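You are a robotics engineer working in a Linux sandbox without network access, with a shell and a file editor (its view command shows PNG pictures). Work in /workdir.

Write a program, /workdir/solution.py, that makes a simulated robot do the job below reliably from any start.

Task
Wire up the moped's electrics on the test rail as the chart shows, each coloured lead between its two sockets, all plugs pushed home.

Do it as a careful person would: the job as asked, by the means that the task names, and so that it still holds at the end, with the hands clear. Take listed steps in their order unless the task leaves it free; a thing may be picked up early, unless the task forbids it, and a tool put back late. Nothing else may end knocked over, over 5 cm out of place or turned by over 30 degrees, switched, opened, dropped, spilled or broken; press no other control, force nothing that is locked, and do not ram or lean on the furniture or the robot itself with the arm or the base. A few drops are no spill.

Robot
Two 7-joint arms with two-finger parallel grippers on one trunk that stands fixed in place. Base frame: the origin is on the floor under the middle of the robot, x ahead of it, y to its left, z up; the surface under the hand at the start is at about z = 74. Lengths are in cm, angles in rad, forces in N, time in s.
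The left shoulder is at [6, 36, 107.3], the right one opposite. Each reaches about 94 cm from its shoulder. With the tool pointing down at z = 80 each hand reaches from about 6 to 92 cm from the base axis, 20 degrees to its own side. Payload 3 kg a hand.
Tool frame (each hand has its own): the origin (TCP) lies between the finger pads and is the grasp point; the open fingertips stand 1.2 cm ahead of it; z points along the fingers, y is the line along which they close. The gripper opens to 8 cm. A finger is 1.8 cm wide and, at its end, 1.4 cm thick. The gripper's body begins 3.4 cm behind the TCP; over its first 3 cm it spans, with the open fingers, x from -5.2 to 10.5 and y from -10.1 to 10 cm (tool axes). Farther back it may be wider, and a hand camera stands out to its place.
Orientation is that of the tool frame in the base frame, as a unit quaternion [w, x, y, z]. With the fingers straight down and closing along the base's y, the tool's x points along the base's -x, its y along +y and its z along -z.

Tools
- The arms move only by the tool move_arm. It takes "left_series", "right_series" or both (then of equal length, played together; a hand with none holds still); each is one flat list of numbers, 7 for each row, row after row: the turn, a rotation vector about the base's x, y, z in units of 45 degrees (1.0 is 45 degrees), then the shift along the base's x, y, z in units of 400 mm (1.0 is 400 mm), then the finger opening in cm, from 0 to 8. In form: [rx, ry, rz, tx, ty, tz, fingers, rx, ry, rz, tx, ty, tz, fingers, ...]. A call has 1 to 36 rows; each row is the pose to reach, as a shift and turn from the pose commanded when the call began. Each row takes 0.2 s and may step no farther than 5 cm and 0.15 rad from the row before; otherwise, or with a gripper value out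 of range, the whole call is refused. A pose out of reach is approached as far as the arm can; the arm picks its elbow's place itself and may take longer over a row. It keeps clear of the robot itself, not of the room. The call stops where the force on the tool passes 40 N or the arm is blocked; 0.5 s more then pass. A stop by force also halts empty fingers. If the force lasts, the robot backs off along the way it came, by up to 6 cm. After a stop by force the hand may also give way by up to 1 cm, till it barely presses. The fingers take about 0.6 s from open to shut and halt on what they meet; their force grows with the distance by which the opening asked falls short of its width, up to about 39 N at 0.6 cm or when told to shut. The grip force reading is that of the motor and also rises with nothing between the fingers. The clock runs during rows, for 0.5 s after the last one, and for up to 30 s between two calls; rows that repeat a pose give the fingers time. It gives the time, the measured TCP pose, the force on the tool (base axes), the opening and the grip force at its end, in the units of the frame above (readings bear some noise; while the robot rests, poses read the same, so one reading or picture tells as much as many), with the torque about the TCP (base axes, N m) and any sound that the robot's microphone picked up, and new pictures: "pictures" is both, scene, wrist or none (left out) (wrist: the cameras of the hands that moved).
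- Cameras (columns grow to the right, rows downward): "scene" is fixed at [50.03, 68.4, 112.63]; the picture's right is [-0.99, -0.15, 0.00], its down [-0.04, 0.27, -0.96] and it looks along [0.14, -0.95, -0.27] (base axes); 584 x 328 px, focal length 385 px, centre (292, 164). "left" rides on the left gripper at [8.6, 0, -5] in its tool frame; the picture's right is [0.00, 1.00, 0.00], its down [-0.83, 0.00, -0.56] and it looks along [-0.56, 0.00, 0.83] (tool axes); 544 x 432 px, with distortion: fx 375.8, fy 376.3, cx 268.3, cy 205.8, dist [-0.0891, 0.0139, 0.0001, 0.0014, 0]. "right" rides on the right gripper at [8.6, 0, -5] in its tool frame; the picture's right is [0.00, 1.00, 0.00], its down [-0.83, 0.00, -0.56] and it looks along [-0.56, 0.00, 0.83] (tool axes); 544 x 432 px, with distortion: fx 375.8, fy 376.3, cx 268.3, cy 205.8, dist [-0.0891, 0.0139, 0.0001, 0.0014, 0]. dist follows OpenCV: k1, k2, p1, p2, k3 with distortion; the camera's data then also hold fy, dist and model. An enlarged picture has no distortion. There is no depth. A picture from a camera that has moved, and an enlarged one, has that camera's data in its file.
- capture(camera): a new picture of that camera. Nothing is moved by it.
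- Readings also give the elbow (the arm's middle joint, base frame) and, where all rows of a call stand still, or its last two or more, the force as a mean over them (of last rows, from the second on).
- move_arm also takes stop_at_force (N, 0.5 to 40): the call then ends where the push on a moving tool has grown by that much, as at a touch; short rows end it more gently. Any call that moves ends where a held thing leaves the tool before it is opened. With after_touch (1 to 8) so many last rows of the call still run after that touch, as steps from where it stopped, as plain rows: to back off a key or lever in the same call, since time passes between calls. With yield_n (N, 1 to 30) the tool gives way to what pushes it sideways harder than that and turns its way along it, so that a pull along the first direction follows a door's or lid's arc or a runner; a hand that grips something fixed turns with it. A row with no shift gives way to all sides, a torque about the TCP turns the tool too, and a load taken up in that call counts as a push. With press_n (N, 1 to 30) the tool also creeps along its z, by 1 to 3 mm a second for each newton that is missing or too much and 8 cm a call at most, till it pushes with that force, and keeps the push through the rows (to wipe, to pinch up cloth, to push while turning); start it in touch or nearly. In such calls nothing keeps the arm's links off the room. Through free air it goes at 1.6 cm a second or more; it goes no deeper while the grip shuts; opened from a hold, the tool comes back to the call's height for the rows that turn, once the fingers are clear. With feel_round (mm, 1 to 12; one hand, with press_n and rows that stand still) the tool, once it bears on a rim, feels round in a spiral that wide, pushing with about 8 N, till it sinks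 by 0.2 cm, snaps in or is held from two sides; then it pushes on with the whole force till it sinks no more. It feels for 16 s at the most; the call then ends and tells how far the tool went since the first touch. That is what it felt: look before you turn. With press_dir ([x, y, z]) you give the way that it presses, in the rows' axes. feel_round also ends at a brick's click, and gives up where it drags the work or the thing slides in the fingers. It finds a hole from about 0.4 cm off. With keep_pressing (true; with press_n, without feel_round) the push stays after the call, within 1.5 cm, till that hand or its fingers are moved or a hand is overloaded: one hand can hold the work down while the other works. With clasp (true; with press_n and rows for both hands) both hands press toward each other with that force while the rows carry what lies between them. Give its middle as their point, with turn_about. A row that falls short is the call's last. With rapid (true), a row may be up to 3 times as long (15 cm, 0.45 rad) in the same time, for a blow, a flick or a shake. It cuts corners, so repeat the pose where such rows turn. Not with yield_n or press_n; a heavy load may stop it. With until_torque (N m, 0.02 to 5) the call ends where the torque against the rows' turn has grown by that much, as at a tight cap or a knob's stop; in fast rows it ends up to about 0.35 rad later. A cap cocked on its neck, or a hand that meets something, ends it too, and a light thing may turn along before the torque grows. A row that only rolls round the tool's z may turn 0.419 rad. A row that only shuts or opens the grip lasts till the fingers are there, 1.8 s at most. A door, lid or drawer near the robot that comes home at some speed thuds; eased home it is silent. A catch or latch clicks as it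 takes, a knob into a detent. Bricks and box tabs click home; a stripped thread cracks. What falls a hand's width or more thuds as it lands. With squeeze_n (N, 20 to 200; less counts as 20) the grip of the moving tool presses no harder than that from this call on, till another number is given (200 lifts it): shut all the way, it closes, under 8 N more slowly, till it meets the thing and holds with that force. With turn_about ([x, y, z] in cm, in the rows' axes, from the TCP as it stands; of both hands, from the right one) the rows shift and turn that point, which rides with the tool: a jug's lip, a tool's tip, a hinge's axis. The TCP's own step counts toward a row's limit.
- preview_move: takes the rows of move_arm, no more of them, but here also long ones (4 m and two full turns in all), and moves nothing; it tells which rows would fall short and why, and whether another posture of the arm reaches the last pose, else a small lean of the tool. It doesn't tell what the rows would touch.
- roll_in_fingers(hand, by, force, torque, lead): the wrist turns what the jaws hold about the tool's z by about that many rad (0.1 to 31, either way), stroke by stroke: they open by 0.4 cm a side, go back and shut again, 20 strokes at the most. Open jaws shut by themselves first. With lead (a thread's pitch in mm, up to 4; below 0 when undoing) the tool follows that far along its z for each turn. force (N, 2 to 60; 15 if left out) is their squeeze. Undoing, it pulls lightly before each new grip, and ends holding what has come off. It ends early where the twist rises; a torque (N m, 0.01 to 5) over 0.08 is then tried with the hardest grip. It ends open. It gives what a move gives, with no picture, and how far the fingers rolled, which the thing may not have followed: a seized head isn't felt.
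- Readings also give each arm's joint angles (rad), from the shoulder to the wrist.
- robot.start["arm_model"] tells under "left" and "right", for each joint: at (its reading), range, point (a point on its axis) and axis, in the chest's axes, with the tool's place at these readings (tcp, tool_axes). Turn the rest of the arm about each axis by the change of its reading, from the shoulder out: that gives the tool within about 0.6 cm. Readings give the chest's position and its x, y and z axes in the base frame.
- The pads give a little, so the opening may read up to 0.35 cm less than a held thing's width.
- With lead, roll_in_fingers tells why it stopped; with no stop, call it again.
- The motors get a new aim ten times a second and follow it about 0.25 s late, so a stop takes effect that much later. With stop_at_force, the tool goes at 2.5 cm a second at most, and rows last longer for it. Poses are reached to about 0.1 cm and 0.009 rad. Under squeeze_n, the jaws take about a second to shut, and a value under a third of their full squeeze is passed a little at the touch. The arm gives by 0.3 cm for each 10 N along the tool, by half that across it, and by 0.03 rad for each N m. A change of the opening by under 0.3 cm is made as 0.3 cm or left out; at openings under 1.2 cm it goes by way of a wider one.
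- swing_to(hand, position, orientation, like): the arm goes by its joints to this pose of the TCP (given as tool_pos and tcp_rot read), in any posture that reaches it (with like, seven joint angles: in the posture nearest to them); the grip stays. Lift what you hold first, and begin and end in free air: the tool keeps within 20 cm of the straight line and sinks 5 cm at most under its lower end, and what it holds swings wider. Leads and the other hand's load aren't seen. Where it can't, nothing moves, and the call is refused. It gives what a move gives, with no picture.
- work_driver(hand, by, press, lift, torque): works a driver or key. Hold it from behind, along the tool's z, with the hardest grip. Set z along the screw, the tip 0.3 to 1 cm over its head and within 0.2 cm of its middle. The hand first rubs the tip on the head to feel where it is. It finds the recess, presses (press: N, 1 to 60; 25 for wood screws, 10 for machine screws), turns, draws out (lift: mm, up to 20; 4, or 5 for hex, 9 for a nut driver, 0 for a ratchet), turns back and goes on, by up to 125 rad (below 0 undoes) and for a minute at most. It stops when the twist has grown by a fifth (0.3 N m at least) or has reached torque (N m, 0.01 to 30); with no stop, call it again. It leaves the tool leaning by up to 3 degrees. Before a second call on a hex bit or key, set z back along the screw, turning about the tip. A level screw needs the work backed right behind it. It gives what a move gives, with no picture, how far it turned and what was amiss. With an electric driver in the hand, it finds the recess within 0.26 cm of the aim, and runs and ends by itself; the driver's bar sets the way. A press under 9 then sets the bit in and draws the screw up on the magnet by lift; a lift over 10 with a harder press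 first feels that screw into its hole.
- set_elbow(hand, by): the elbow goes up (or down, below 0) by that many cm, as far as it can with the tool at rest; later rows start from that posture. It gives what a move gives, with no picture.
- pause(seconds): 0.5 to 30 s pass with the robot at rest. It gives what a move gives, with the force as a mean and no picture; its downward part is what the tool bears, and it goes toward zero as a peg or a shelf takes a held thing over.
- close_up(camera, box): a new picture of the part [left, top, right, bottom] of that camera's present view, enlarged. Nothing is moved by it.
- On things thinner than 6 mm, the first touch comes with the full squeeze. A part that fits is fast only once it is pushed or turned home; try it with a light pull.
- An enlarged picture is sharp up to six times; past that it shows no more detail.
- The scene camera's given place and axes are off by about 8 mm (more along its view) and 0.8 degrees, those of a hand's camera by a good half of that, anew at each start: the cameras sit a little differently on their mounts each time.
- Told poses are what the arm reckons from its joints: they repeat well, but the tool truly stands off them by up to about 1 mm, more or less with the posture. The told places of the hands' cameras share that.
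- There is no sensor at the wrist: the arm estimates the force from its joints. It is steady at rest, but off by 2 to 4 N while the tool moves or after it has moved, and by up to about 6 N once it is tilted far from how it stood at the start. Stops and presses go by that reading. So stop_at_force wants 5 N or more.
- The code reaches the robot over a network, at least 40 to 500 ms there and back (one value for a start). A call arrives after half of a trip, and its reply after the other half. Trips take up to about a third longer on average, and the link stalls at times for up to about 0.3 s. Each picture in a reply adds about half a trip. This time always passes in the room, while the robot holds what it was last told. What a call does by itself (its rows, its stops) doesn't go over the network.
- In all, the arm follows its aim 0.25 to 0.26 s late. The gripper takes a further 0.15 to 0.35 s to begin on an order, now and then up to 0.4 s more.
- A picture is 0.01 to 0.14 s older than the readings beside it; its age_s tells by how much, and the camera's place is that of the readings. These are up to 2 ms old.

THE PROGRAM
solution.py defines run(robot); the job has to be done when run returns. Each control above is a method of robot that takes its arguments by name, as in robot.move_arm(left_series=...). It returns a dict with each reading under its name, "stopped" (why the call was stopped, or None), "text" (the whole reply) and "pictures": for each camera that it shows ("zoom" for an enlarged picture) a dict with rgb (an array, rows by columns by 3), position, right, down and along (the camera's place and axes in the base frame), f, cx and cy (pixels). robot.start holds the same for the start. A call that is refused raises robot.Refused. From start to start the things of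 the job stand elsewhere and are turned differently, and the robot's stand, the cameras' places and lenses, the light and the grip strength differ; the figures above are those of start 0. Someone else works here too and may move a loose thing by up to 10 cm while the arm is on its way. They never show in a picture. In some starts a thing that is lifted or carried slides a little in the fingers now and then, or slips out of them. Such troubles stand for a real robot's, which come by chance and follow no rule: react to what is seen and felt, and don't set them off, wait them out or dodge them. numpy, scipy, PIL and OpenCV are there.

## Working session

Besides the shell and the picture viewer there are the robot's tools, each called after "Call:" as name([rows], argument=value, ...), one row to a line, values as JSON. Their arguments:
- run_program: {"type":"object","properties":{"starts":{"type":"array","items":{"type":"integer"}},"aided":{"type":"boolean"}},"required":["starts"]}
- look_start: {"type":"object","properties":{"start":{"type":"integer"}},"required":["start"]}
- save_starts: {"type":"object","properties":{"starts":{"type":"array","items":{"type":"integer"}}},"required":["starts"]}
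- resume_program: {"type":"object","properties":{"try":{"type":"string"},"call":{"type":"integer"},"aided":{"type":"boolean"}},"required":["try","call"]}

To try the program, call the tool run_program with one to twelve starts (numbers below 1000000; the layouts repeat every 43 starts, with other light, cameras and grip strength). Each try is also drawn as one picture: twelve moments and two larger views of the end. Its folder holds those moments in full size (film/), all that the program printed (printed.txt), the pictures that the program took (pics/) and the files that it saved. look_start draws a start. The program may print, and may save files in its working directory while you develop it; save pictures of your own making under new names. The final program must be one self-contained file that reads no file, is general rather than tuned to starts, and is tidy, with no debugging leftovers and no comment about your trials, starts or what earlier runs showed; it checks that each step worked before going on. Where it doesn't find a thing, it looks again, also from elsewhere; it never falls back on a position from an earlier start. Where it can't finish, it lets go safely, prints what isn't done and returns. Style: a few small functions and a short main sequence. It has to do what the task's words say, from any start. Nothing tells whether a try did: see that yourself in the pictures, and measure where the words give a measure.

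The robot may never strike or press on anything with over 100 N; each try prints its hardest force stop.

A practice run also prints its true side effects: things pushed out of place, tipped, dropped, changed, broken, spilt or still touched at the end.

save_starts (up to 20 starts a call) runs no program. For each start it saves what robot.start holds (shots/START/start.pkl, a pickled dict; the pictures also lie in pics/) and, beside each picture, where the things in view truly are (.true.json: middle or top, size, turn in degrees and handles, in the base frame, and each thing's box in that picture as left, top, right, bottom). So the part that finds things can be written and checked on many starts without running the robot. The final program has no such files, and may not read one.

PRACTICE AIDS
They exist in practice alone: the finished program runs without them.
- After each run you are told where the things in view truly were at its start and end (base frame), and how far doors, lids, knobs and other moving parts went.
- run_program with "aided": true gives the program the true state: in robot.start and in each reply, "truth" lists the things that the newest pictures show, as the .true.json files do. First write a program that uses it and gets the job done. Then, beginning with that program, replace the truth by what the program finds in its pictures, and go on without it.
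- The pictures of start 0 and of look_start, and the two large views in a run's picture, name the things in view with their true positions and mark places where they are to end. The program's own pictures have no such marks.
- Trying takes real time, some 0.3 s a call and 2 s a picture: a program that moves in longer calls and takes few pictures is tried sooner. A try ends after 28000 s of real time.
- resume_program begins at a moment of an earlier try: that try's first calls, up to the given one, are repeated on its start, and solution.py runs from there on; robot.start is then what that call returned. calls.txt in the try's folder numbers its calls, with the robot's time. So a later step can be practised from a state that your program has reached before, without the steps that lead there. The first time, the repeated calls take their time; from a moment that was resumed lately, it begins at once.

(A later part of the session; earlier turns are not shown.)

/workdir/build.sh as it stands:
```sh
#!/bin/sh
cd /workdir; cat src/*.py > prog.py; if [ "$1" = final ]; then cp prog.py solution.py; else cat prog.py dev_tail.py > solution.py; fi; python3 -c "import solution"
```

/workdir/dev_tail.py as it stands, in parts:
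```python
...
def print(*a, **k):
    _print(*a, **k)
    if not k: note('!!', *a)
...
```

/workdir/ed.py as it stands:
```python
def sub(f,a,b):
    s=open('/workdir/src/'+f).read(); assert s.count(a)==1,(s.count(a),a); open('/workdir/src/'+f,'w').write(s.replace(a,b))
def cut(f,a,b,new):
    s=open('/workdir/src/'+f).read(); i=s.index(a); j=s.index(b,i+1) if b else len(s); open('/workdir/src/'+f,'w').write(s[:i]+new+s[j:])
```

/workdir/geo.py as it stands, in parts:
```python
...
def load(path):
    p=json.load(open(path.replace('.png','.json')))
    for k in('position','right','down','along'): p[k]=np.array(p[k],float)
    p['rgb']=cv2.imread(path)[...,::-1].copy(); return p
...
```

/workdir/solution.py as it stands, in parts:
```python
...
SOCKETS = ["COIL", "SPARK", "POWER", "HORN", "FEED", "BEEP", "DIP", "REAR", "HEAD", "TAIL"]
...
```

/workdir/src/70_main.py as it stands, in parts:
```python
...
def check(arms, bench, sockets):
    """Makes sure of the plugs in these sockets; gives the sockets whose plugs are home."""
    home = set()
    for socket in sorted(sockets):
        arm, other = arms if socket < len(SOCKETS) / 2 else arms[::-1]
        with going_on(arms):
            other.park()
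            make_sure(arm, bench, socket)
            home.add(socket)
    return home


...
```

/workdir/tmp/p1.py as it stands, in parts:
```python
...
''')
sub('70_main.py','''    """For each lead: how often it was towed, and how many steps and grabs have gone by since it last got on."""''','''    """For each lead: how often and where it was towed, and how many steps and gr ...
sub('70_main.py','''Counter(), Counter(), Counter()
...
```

View /workdir/tmp/endsheet_a.png

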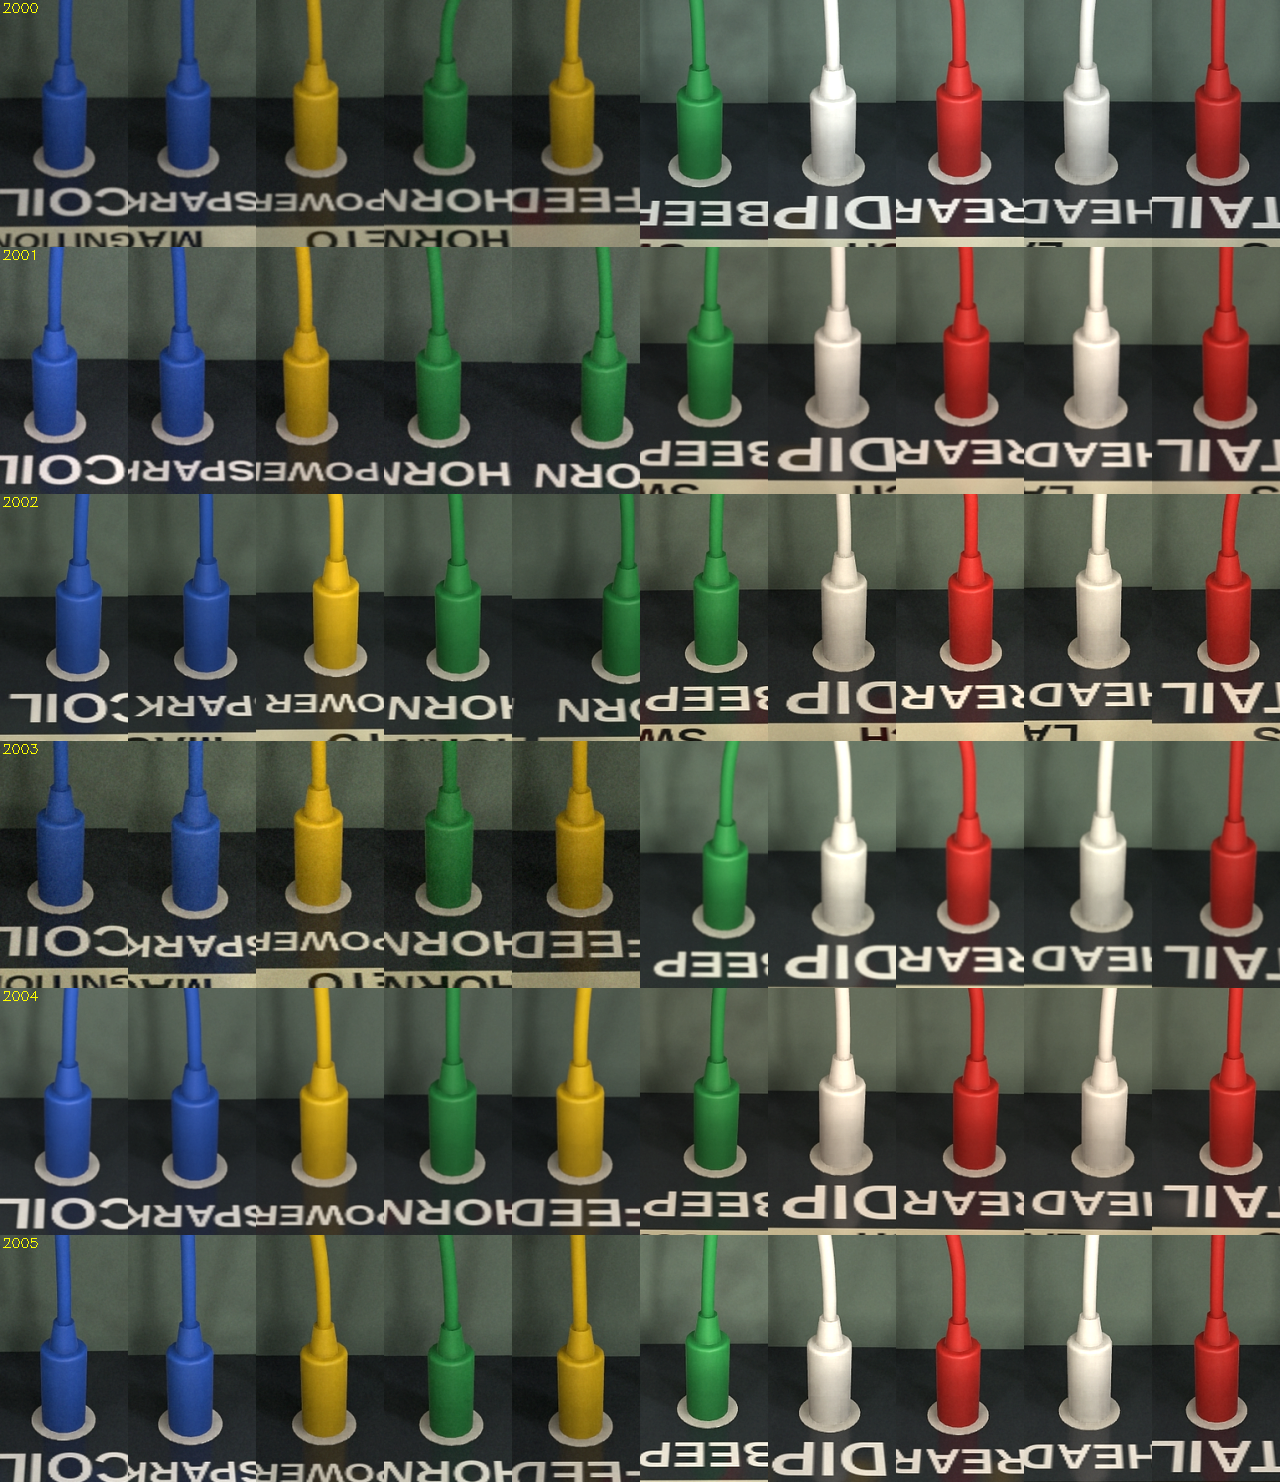

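View /workdir/tmp/endsheet_b.png

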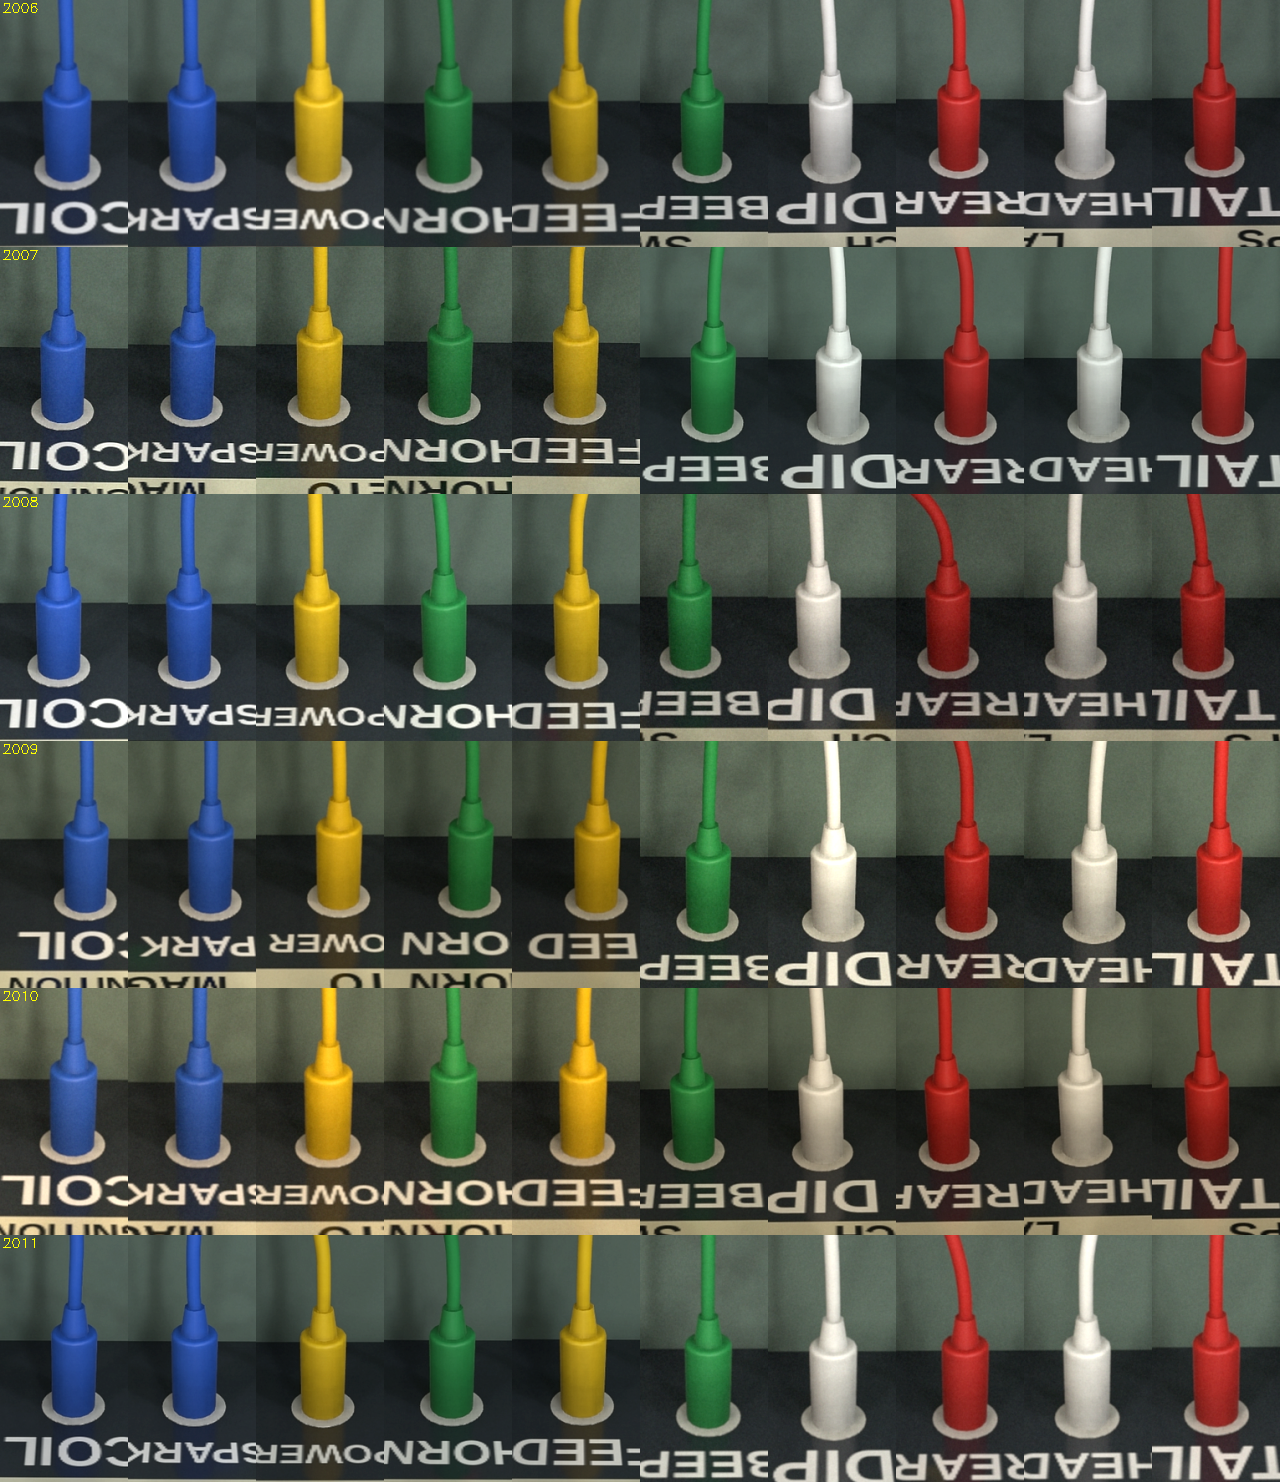

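```bash
cd /workdir && python3 - <<'E'
import glob,json,numpy as np
fs=sorted(glob.glob('runs/034_start2000/pics/*.json'),key=lambda f:int(f.split('/')[-1].split('_')[0]))
for f in fs[14:]:
    j=json.load(open(f))
    print(f.split('/')[-1][:-5],np.round(j['position'],1),np.round(j.get('along'),2))
E
grep -n swing runs/034_start2000/calls.txt
```

```text
031_right [58.4 -8.5 92.1] [ 0.67 -0.46 -0.58]
033_right [ 57.2 -19.8  88.2] [ 0.86  0.   -0.51]
036_right [ 51.6 -20.1 115.5] [ 0.28  0.   -0.96]
038_right [ 36.7 -20.  115.4] [ 0.28 -0.   -0.96]
040_left [ 51.8   9.8 115.4] [ 0.28  0.   -0.96]
043_left [ 36.8   9.9 115.4] [ 0.28 -0.   -0.96]
049_left [34.8  2.  87.3] [ 0.34  0.44 -0.83]
064_left [ 51.8  11.9 115.3] [ 0.28 -0.   -0.96]
066_left [ 36.7  11.9 115.4] [ 0.28 -0.   -0.96]
069_right [ 51.6 -18.  115.4] [ 0.28  0.   -0.96]
071_right [ 36.6 -18.1 115.4] [ 0.28  0.   -0.96]
077_left [39.8 22.7 83.4] [ 0.68 -0.47 -0.56]
106_left [ 51.8   7.3 115.4] [ 0.28 -0.   -0.96]
108_left [ 36.8   7.5 115.3] [ 0.28 -0.   -0.96]
110_right [ 51.7 -22.3 115.4] [ 0.28 -0.   -0.96]
112_right [ 36.5 -22.4 115.4] [ 0.28  0.   -0.96]
118_left [38.1 24.  83.4] [ 0.83  0.01 -0.56]
130_zoom [60.3 18.3 79.2] [ 0.83  0.   -0.56]
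132_zoom [60.4 18.3 78.3] [ 0.83  0.   -0.56]
141_zoom [63.2 18.2 93. ] [ 0.56  0.   -0.83]
143_left [ 51.7  10.5 115.4] [ 0.29 -0.   -0.96]
146_left [ 36.7  10.6 115.4] [ 0.28  0.   -0.96]
148_right [ 51.6 -19.5 115.4] [ 0.28  0.   -0.96]
150_right [ 36.7 -19.2 115.5] [ 0.28  0.   -0.96]
157_left [47.6  4.9 87.3] [ 0.15  0.54 -0.83]
171_left [ 51.7  11.3 115.4] [ 0.28  0.   -0.96]
173_left [ 36.8  11.3 115.4] [ 0.28  0.   -0.96]
176_right [ 51.6 -18.8 115.4] [ 0.28  0.   -0.96]
178_right [ 36.6 -18.7 115.4] [ 0.28  0.   -0.96]
183_left [59.3 27.6 83.5] [-0.21 -0.8  -0.56]
195_zoom [60.4 13.  79.2] [ 0.83  0.   -0.55]
197_zoom [60.4 13.  78.3] [ 0.83  0.   -0.55]
206_zoom [63.3 13.  92.9] [ 0.57  0.   -0.82]
208_left [ 51.7   7.4 115.4] [ 0.28  0.   -0.96]
210_left [ 36.8   7.4 115.4] [ 0.28 -0.   -0.96]
212_right [ 51.6 -22.6 115.4] [ 0.28 -0.01 -0.96]
214_right [ 36.7 -22.5 115.5] [ 0.28  0.   -0.96]
221_right [ 47.8 -16.5  87.3] [ 0.2   0.53 -0.83]
233_right [ 51.5 -18.6 115.5] [ 0.28  0.   -0.96]
235_right [ 36.6 -18.5 115.5] [ 0.28  0.   -0.96]
238_left [ 51.8  11.3 115.3] [ 0.28 -0.   -0.96]
240_left [ 36.9  11.3 115.4] [ 0.28 -0.   -0.96]
245_right [52.4  1.8 83.4] [ 0.83  0.   -0.56]
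256_zoom [60.2 -7.6 79.2] [ 0.83 -0.   -0.55]
258_zoom [60.2 -7.7 78.3] [ 0.83 -0.   -0.55]
267_zoom [63.1 -7.6 93. ] [ 0.56  0.   -0.83]
269_right [ 51.6 -19.3 115.5] [ 0.28  0.   -0.96]
271_right [ 36.6 -19.3 115.5] [ 0.28  0.   -0.96]
273_left [ 51.7  10.5 115.3] [ 0.28  0.   -0.96]
275_left [ 36.7  10.6 115.3] [ 0.28  0.   -0.96]
282_left [56.9 -3.6 83.4] [ 0.55  0.62 -0.56]
292_zoom [60.4  2.6 79.1] [ 0.83 -0.   -0.55]
294_zoom [60.4  2.7 78.3] [ 0.83 -0.   -0.55]
303_zoom [63.2  2.5 92.9] [ 0.56  0.   -0.83]
305_left [ 51.7   7.4 115.3] [ 0.29  0.01 -0.96]
307_left [ 36.7   7.5 115.4] [ 0.28 -0.   -0.96]
309_right [ 51.7 -22.4 115.4] [ 0.28  0.   -0.96]
311_right [ 36.7 -22.5 115.4] [ 0.28  0.   -0.96]
317_right [ 56.2 -15.6  83.3] [ 0.82  0.11 -0.56]
328_zoom [60.2  8.  79.2] [ 0.83 -0.   -0.56]
330_zoom [60.2  8.  78.2] [ 0.83 -0.   -0.56]
338_zoom [63.  8. 93.] [ 0.57  0.   -0.82]
340_right [ 51.7 -17.9 115.4] [ 0.28 -0.   -0.96]
342_right [ 36.6 -18.  115.4] [ 0.28 -0.   -0.96]
344_left [ 51.7  11.8 115.4] [ 0.28  0.   -0.96]
346_left [ 36.8  12.  115.4] [ 0.28 -0.   -0.96]
352_right [57.1 -4.2 83.4] [ 0.59 -0.58 -0.56]
362_zoom [60.2 -2.4 79.2] [ 0.83  0.   -0.56]
364_zoom [60.2 -2.4 78.3] [ 0.83  0.   -0.56]
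373_zoom [63.  -2.3 92.9] [ 0.57 -0.   -0.82]
375_right [ 51.6 -20.1 115.4] [ 0.29 -0.   -0.96]
377_right [ 36.5 -20.1 115.4] [ 0.29 -0.   -0.96]
379_left [ 51.7   9.8 115.4] [ 0.28 -0.   -0.96]
381_left [ 36.8   9.9 115.4] [ 0.28 -0.   -0.96]
386_right [ 46.6 -19.5  83.4] [ 0.82 -0.15 -0.56]
397_zoom [ 60.2 -12.9  79.1] [ 0.83  0.   -0.55]
399_zoom [ 60.2 -12.9  78.2] [ 0.83  0.01 -0.55]
408_zoom [ 63.  -12.8  93. ] [ 0.57 -0.   -0.82]
410_right [ 51.6 -22.  115.4] [ 0.29 -0.   -0.96]
412_right [ 36.6 -22.2 115.5] [ 0.28 -0.   -0.96]
414_left [ 51.7   7.8 115.3] [ 0.28  0.   -0.96]
416_left [ 36.8   7.8 115.3] [ 0.28 -0.   -0.96]
421_right [ 54.1 -14.8  83.4] [ 0.32 -0.77 -0.56]
432_zoom [ 60.2 -23.2  79.1] [ 0.83  0.   -0.55]
434_zoom [ 60.2 -23.2  78.2] [ 0.83  0.   -0.55]
442_zoom [ 63.  -23.2  92.9] [ 0.57 -0.01 -0.82]
447_right [ 51.6 -17.7 115.4] [ 0.28  0.   -0.96]
449_right [ 36.6 -17.8 115.4] [ 0.28  0.01 -0.96]
451_left [ 51.7  12.2 115.3] [ 0.28  0.   -0.96]
453_left [ 36.7  12.2 115.4] [ 0.28  0.   -0.96]
459_right [ 35.2 -15.3  83.4] [ 0.81  0.18 -0.56]
469_zoom [ 60.2 -28.5  79.2] [ 0.83  0.   -0.56]
471_zoom [ 60.3 -28.5  78.3] [ 0.83  0.   -0.56]
480_zoom [ 63.1 -28.4  93. ] [ 0.56  0.   -0.83]
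482_right [ 51.6 -20.8 115.4] [ 0.28 -0.01 -0.96]
484_right [ 36.7 -20.9 115.4] [ 0.28 -0.   -0.96]
486_left [ 51.7   9.  115.4] [ 0.28  0.   -0.96]
488_left [ 36.8   9.1 115.4] [ 0.28 -0.   -0.96]
493_right [ 54.2 -19.6  83.4] [-0.34  0.76 -0.56]
504_zoom [ 60.2 -18.   79.2] [ 0.83 -0.   -0.56]
506_zoom [ 60.2 -18.   78.2] [ 0.83 -0.   -0.56]
514_zoom [ 63.2 -18.   92.9] [ 0.57  0.   -0.82]
519_zoom [63.2 18.2 92.9] [ 0.56  0.   -0.83]
521_zoom [63.2 13.  93. ] [ 0.56  0.   -0.83]
523_zoom [63.2  7.8 93. ] [ 0.56  0.   -0.83]
525_zoom [63.2  2.6 92.9] [ 0.57  0.   -0.82]
527_zoom [63.2 -2.5 93. ] [ 0.57 -0.   -0.82]
532_zoom [63.1 -7.5 92.9] [ 0.56 -0.01 -0.83]
534_zoom [ 63.1 -12.8  93. ] [ 0.56 -0.01 -0.83]
536_zoom [ 63.1 -18.1  93. ] [ 0.56  0.   -0.83]
538_zoom [ 63.1 -23.2  93. ] [ 0.56  0.   -0.83]
540_zoom [ 63.1 -28.5  93. ] [ 0.56  0.   -0.83]
80:80 148.8 s swing_to
123:123 219.2 s swing_to
180:180 322.2 s swing_to
236:236 425.3 s swing_to
395:395 680.6 s swing_to
464:464 799.5 s swing_to
```

```bash
cd /workdir && sed -n 64,100p runs/034_start2000/calls.txt; echo; grep -n -B4 -A8 swing runs/033_start1039/calls.txt | head -80; cat mkres.py; cat dev_tail.py | head -60
```

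```text
64 101.0 s move_arm
65 102.6 s move_arm
66 104.0 s move_arm
67 107.4 s move_arm
68 110.2 s move_arm
69 110.4 s preview_move
70 111.8 s move_arm
71 112.2 s preview_move
72 113.5 s move_arm
73 121.7 s move_arm
74 122.9 s move_arm
75 131.3 s move_arm
76 134.4 s move_arm
77 135.7 s move_arm
78 142.8 s move_arm
79 144.0 s move_arm
80 148.8 s swing_to
81 151.7 s move_arm
82 151.9 s capture
83 153.7 s move_arm
84 153.8 s capture
85 156.0 s move_arm
86 156.2 s capture
87 157.9 s move_arm
88 158.1 s capture
89 160.7 s move_arm
90 160.8 s preview_move
91 163.0 s move_arm
92 164.6 s move_arm
93 164.8 s capture
94 165.8 s move_arm
95 167.9 s move_arm
96 169.5 s move_arm
97 170.8 s move_arm
98 174.1 s move_arm
99 177.7 s move_arm
100 177.9 s preview_move

14-14 15.5 s move_arm
15-15 15.6 s capture
16-16 17.1 s move_arm
17-17 19.5 s move_arm
18:18 21.0 s swing_to
19-19 24.6 s move_arm
20-20 24.8 s capture
21-21 26.6 s move_arm
22-22 26.7 s capture
23-23 28.6 s move_arm
24-24 28.7 s capture
25-25 30.8 s move_arm
26-26 30.9 s capture
--
138-138 196.7 s move_arm
139-139 198.1 s move_arm
140-140 205.2 s move_arm
141-141 206.2 s move_arm
142:142 211.0 s swing_to
143-143 213.6 s move_arm
144-144 213.7 s capture
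145-145 215.9 s move_arm
146-146 216.1 s capture
147-147 219.0 s move_arm
148-148 219.1 s capture
149-149 220.6 s move_arm
150-150 220.7 s capture
--
195-195 297.4 s move_arm
196-196 299.2 s move_arm
197-197 306.3 s move_arm
198-198 309.4 s move_arm
199:199 311.3 s swing_to
200-200 314.1 s move_arm
201-201 314.2 s capture
202-202 316.4 s move_arm
203-203 316.6 s capture
204-204 319.6 s move_arm
205-205 319.7 s capture
206-206 321.2 s move_arm
207-207 321.3 s capture
--
415-415 647.9 s move_arm
416-416 655.9 s move_arm
417-417 656.0 s preview_move
418-418 657.2 s move_arm
419:419 663.5 s swing_to
420-420 663.6 s preview_move
421-421 670.9 s move_arm
422-422 672.2 s move_arm
423-423 672.3 s close_up
424-424 673.4 s move_arm
425-425 673.5 s close_up
426-426 674.8 s move_arm
427-427 677.0 s move_arm
--
475-475 751.3 s move_arm
476-476 751.4 s close_up
477-477 752.5 s move_arm
478-478 755.6 s move_arm
479:479 757.8 s swing_to
480-480 761.7 s move_arm
481-481 761.8 s close_up
482-482 763.0 s move_arm
483-483 763.1 s close_up
484-484 764.2 s move_arm
485-485 764.3 s close_up
486-486 765.6 s move_arm
487-487 765.7 s close_up
"""mkres.py run: solution.py that goes on with wire_up from a moment of that try"""
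import sys
from frompics import *
M=calib(load(sys.argv[1]))
s=open('prog.py').read()+"\nM="+repr({k:(v[0].middle.tolist(),float(v[0].yaw),v[1].tolist()) for k,v in M.items()})+"""
def run(robot):
    arms=[Arm(robot,'left'),Arm(robot,'right')]
    for a in arms: a.rail=Rail(*M[a.side][:2]); a.mount=np.array(M[a.side][2]); a.opening=OPENING
    print(sorted(wire_up(arms)))
    for a in arms: a.park()
"""+open('dev_tail.py').read()
open('solution.py','w').write(s)


# ---- development logging (not part of the final program)
import pickle, functools, time
np.set_printoptions(precision=2, suppress=True, linewidth=200)
_LOG = []
_CLOCK = [0]
def note(*a): print(f"[{len(_LOG)} {_CLOCK[0]:.0f}s]", *a, file=open('notes.txt', 'a'))
class Logged:
    def __init__(s, robot): s._r = robot; _LOG.append(('start', {}, robot.start))
    def __getattr__(s, n):
        a = getattr(s._r, n)
        if n in ('start', 'Refused'): return a
        def f(**k):
            r = a(**k); _LOG.append((n, k, r)); _CLOCK[0] = r.get('clock') or _CLOCK[0]
            if r.get('stopped') and 'stop_at_force' not in k: note('   STOP', r['stopped'][:110])
            if n == 'preview_move' and 'fall short' in r['text']: note('   preview', list(k)[0][:5], r['text'][:160].replace('\n', ' '))
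            return r
        return f
def _s(v):
    if isinstance(v, Plug): return f"{v.colour}({v.centre[0]:.1f},{v.centre[1]:.1f},{np.degrees(v.yaw):.0f}d,m{v.match:.2f})"
    if isinstance(v, Arm): return v.side
    if isinstance(v, (tuple, list)): return '(' + ' '.join(_s(x) for x in v if not isinstance(x, (Bench, View, Rail, Counter, Rotation))) + ')'
    if isinstance(v, float): return f"{v:.2f}"
    return str(v)
def _trace(name, extra=None, args=True):
    g = globals()[name]
    def f(*a, **k):
        try: r = g(*a, **k)
        except Trouble as e: raise
        note(name, _s(a) if args else '', '->', _s(r), extra(a, r) if extra else ''); return r
    globals()[name] = f
_BENCH = []
def _cam(v): return [k['camera'] for n, k, r in _LOG[-12:] if n == 'capture' and any(p is v.picture for p in r['pictures'].values())]
_lo = look_over
def look_over(arm, filled, attempt):
    b = _lo(arm, filled, attempt); _BENCH.append((len(_LOG), [(v.picture, [a.mount for a in arm if a.side in _cam(v)][0]) for v in b.views], 0, b.rail.middle, b.rail.yaw, set(filled))); note('--- step', attempt, sorted(filled)); return b
for _n in ('next_lead', 'next_plugs', 'plan_grip', 'plan_pinch'): _trace(_n, args=False)
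_trace('close_on', lambda a, r: f"w {a[0].width} dz {a[0].position[2] - a[1][2]:.2f}", False)
_fr, _ff, _fh, _R = find_rear, find_front, find_hole, []
def find_rear(v, rail, e):
    r = _fr(v, rail, e); _R[:] = [r[0] - e, r[1]]; return r
def find_front(v, rail, rear):
    f = _ff(v, rail, rear); note(f"find_held_plug -> x(p{np.degrees(np.arcsin((f - rear)[2] / 2.6)):.1f},m{_R[1]:.2f})", _R[0] + (f - rear)[2] / 2 * UP); return f
def find_hole(v, rail, s, d):
    h = _fh(v, rail, s, d)
    if np.array_equal(h, rail.sockets[s]): note('!! hole not found', s, d[0])
    return h
_trace('set_down')
_trace('find_gap', lambda a, r: a[3], False)
_trace('insert', lambda a, r: f"{a[0].position - home_pose(a[0].rail, a[2])[0]} F{a[0].force}")
_press = Arm.press
def _p(s):
    x, sn = s.position[0], s.snapped; r = _press(s); note('press', f"moved {s.position[0] - x:.2f} snap {sn},{r}"); return r
Arm.press = _p
_swing = Arm.swing
def _sw(s, p, t):
    _swing(s, p, t); note('swing', s.side, p, s.position, s.width)
Arm.swing = _sw
_print = print
```

```bash
cd /workdir && python3 - <<'E'
from ed import sub
sub('70_main.py', "arm, other = arms if socket < len(SOCKETS) / 2 else arms[::-1]", "arm, other = arms if bench.rail.sockets[socket, 1] > 0 else arms[::-1]")
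sub('70_main.py', '"""Makes sure of the plugs in these sockets; gives the sockets whose plugs are home."""', '"""Makes sure of the plugs in these sockets, each with the nearer hand; gives those whose plugs are home."""')
E
./build.sh final && diff solution.py old/final_candidate_3.py; cp solution.py old/final_candidate_4.py; md5sum solution.py; awk 'length>120' solution.py | wc -l
```

```text
986c986
<     """Makes sure of the plugs in these sockets, each with the nearer hand; gives those whose plugs are home."""
---
>     """Makes sure of the plugs in these sockets; gives the sockets whose plugs are home."""
989c989
<         arm, other = arms if bench.rail.sockets[socket, 1] > 0 else arms[::-1]
---
>         arm, other = arms if socket < len(SOCKETS) / 2 else arms[::-1]
f8b0076715486702e655fdb5336397e2  solution.py
0
```

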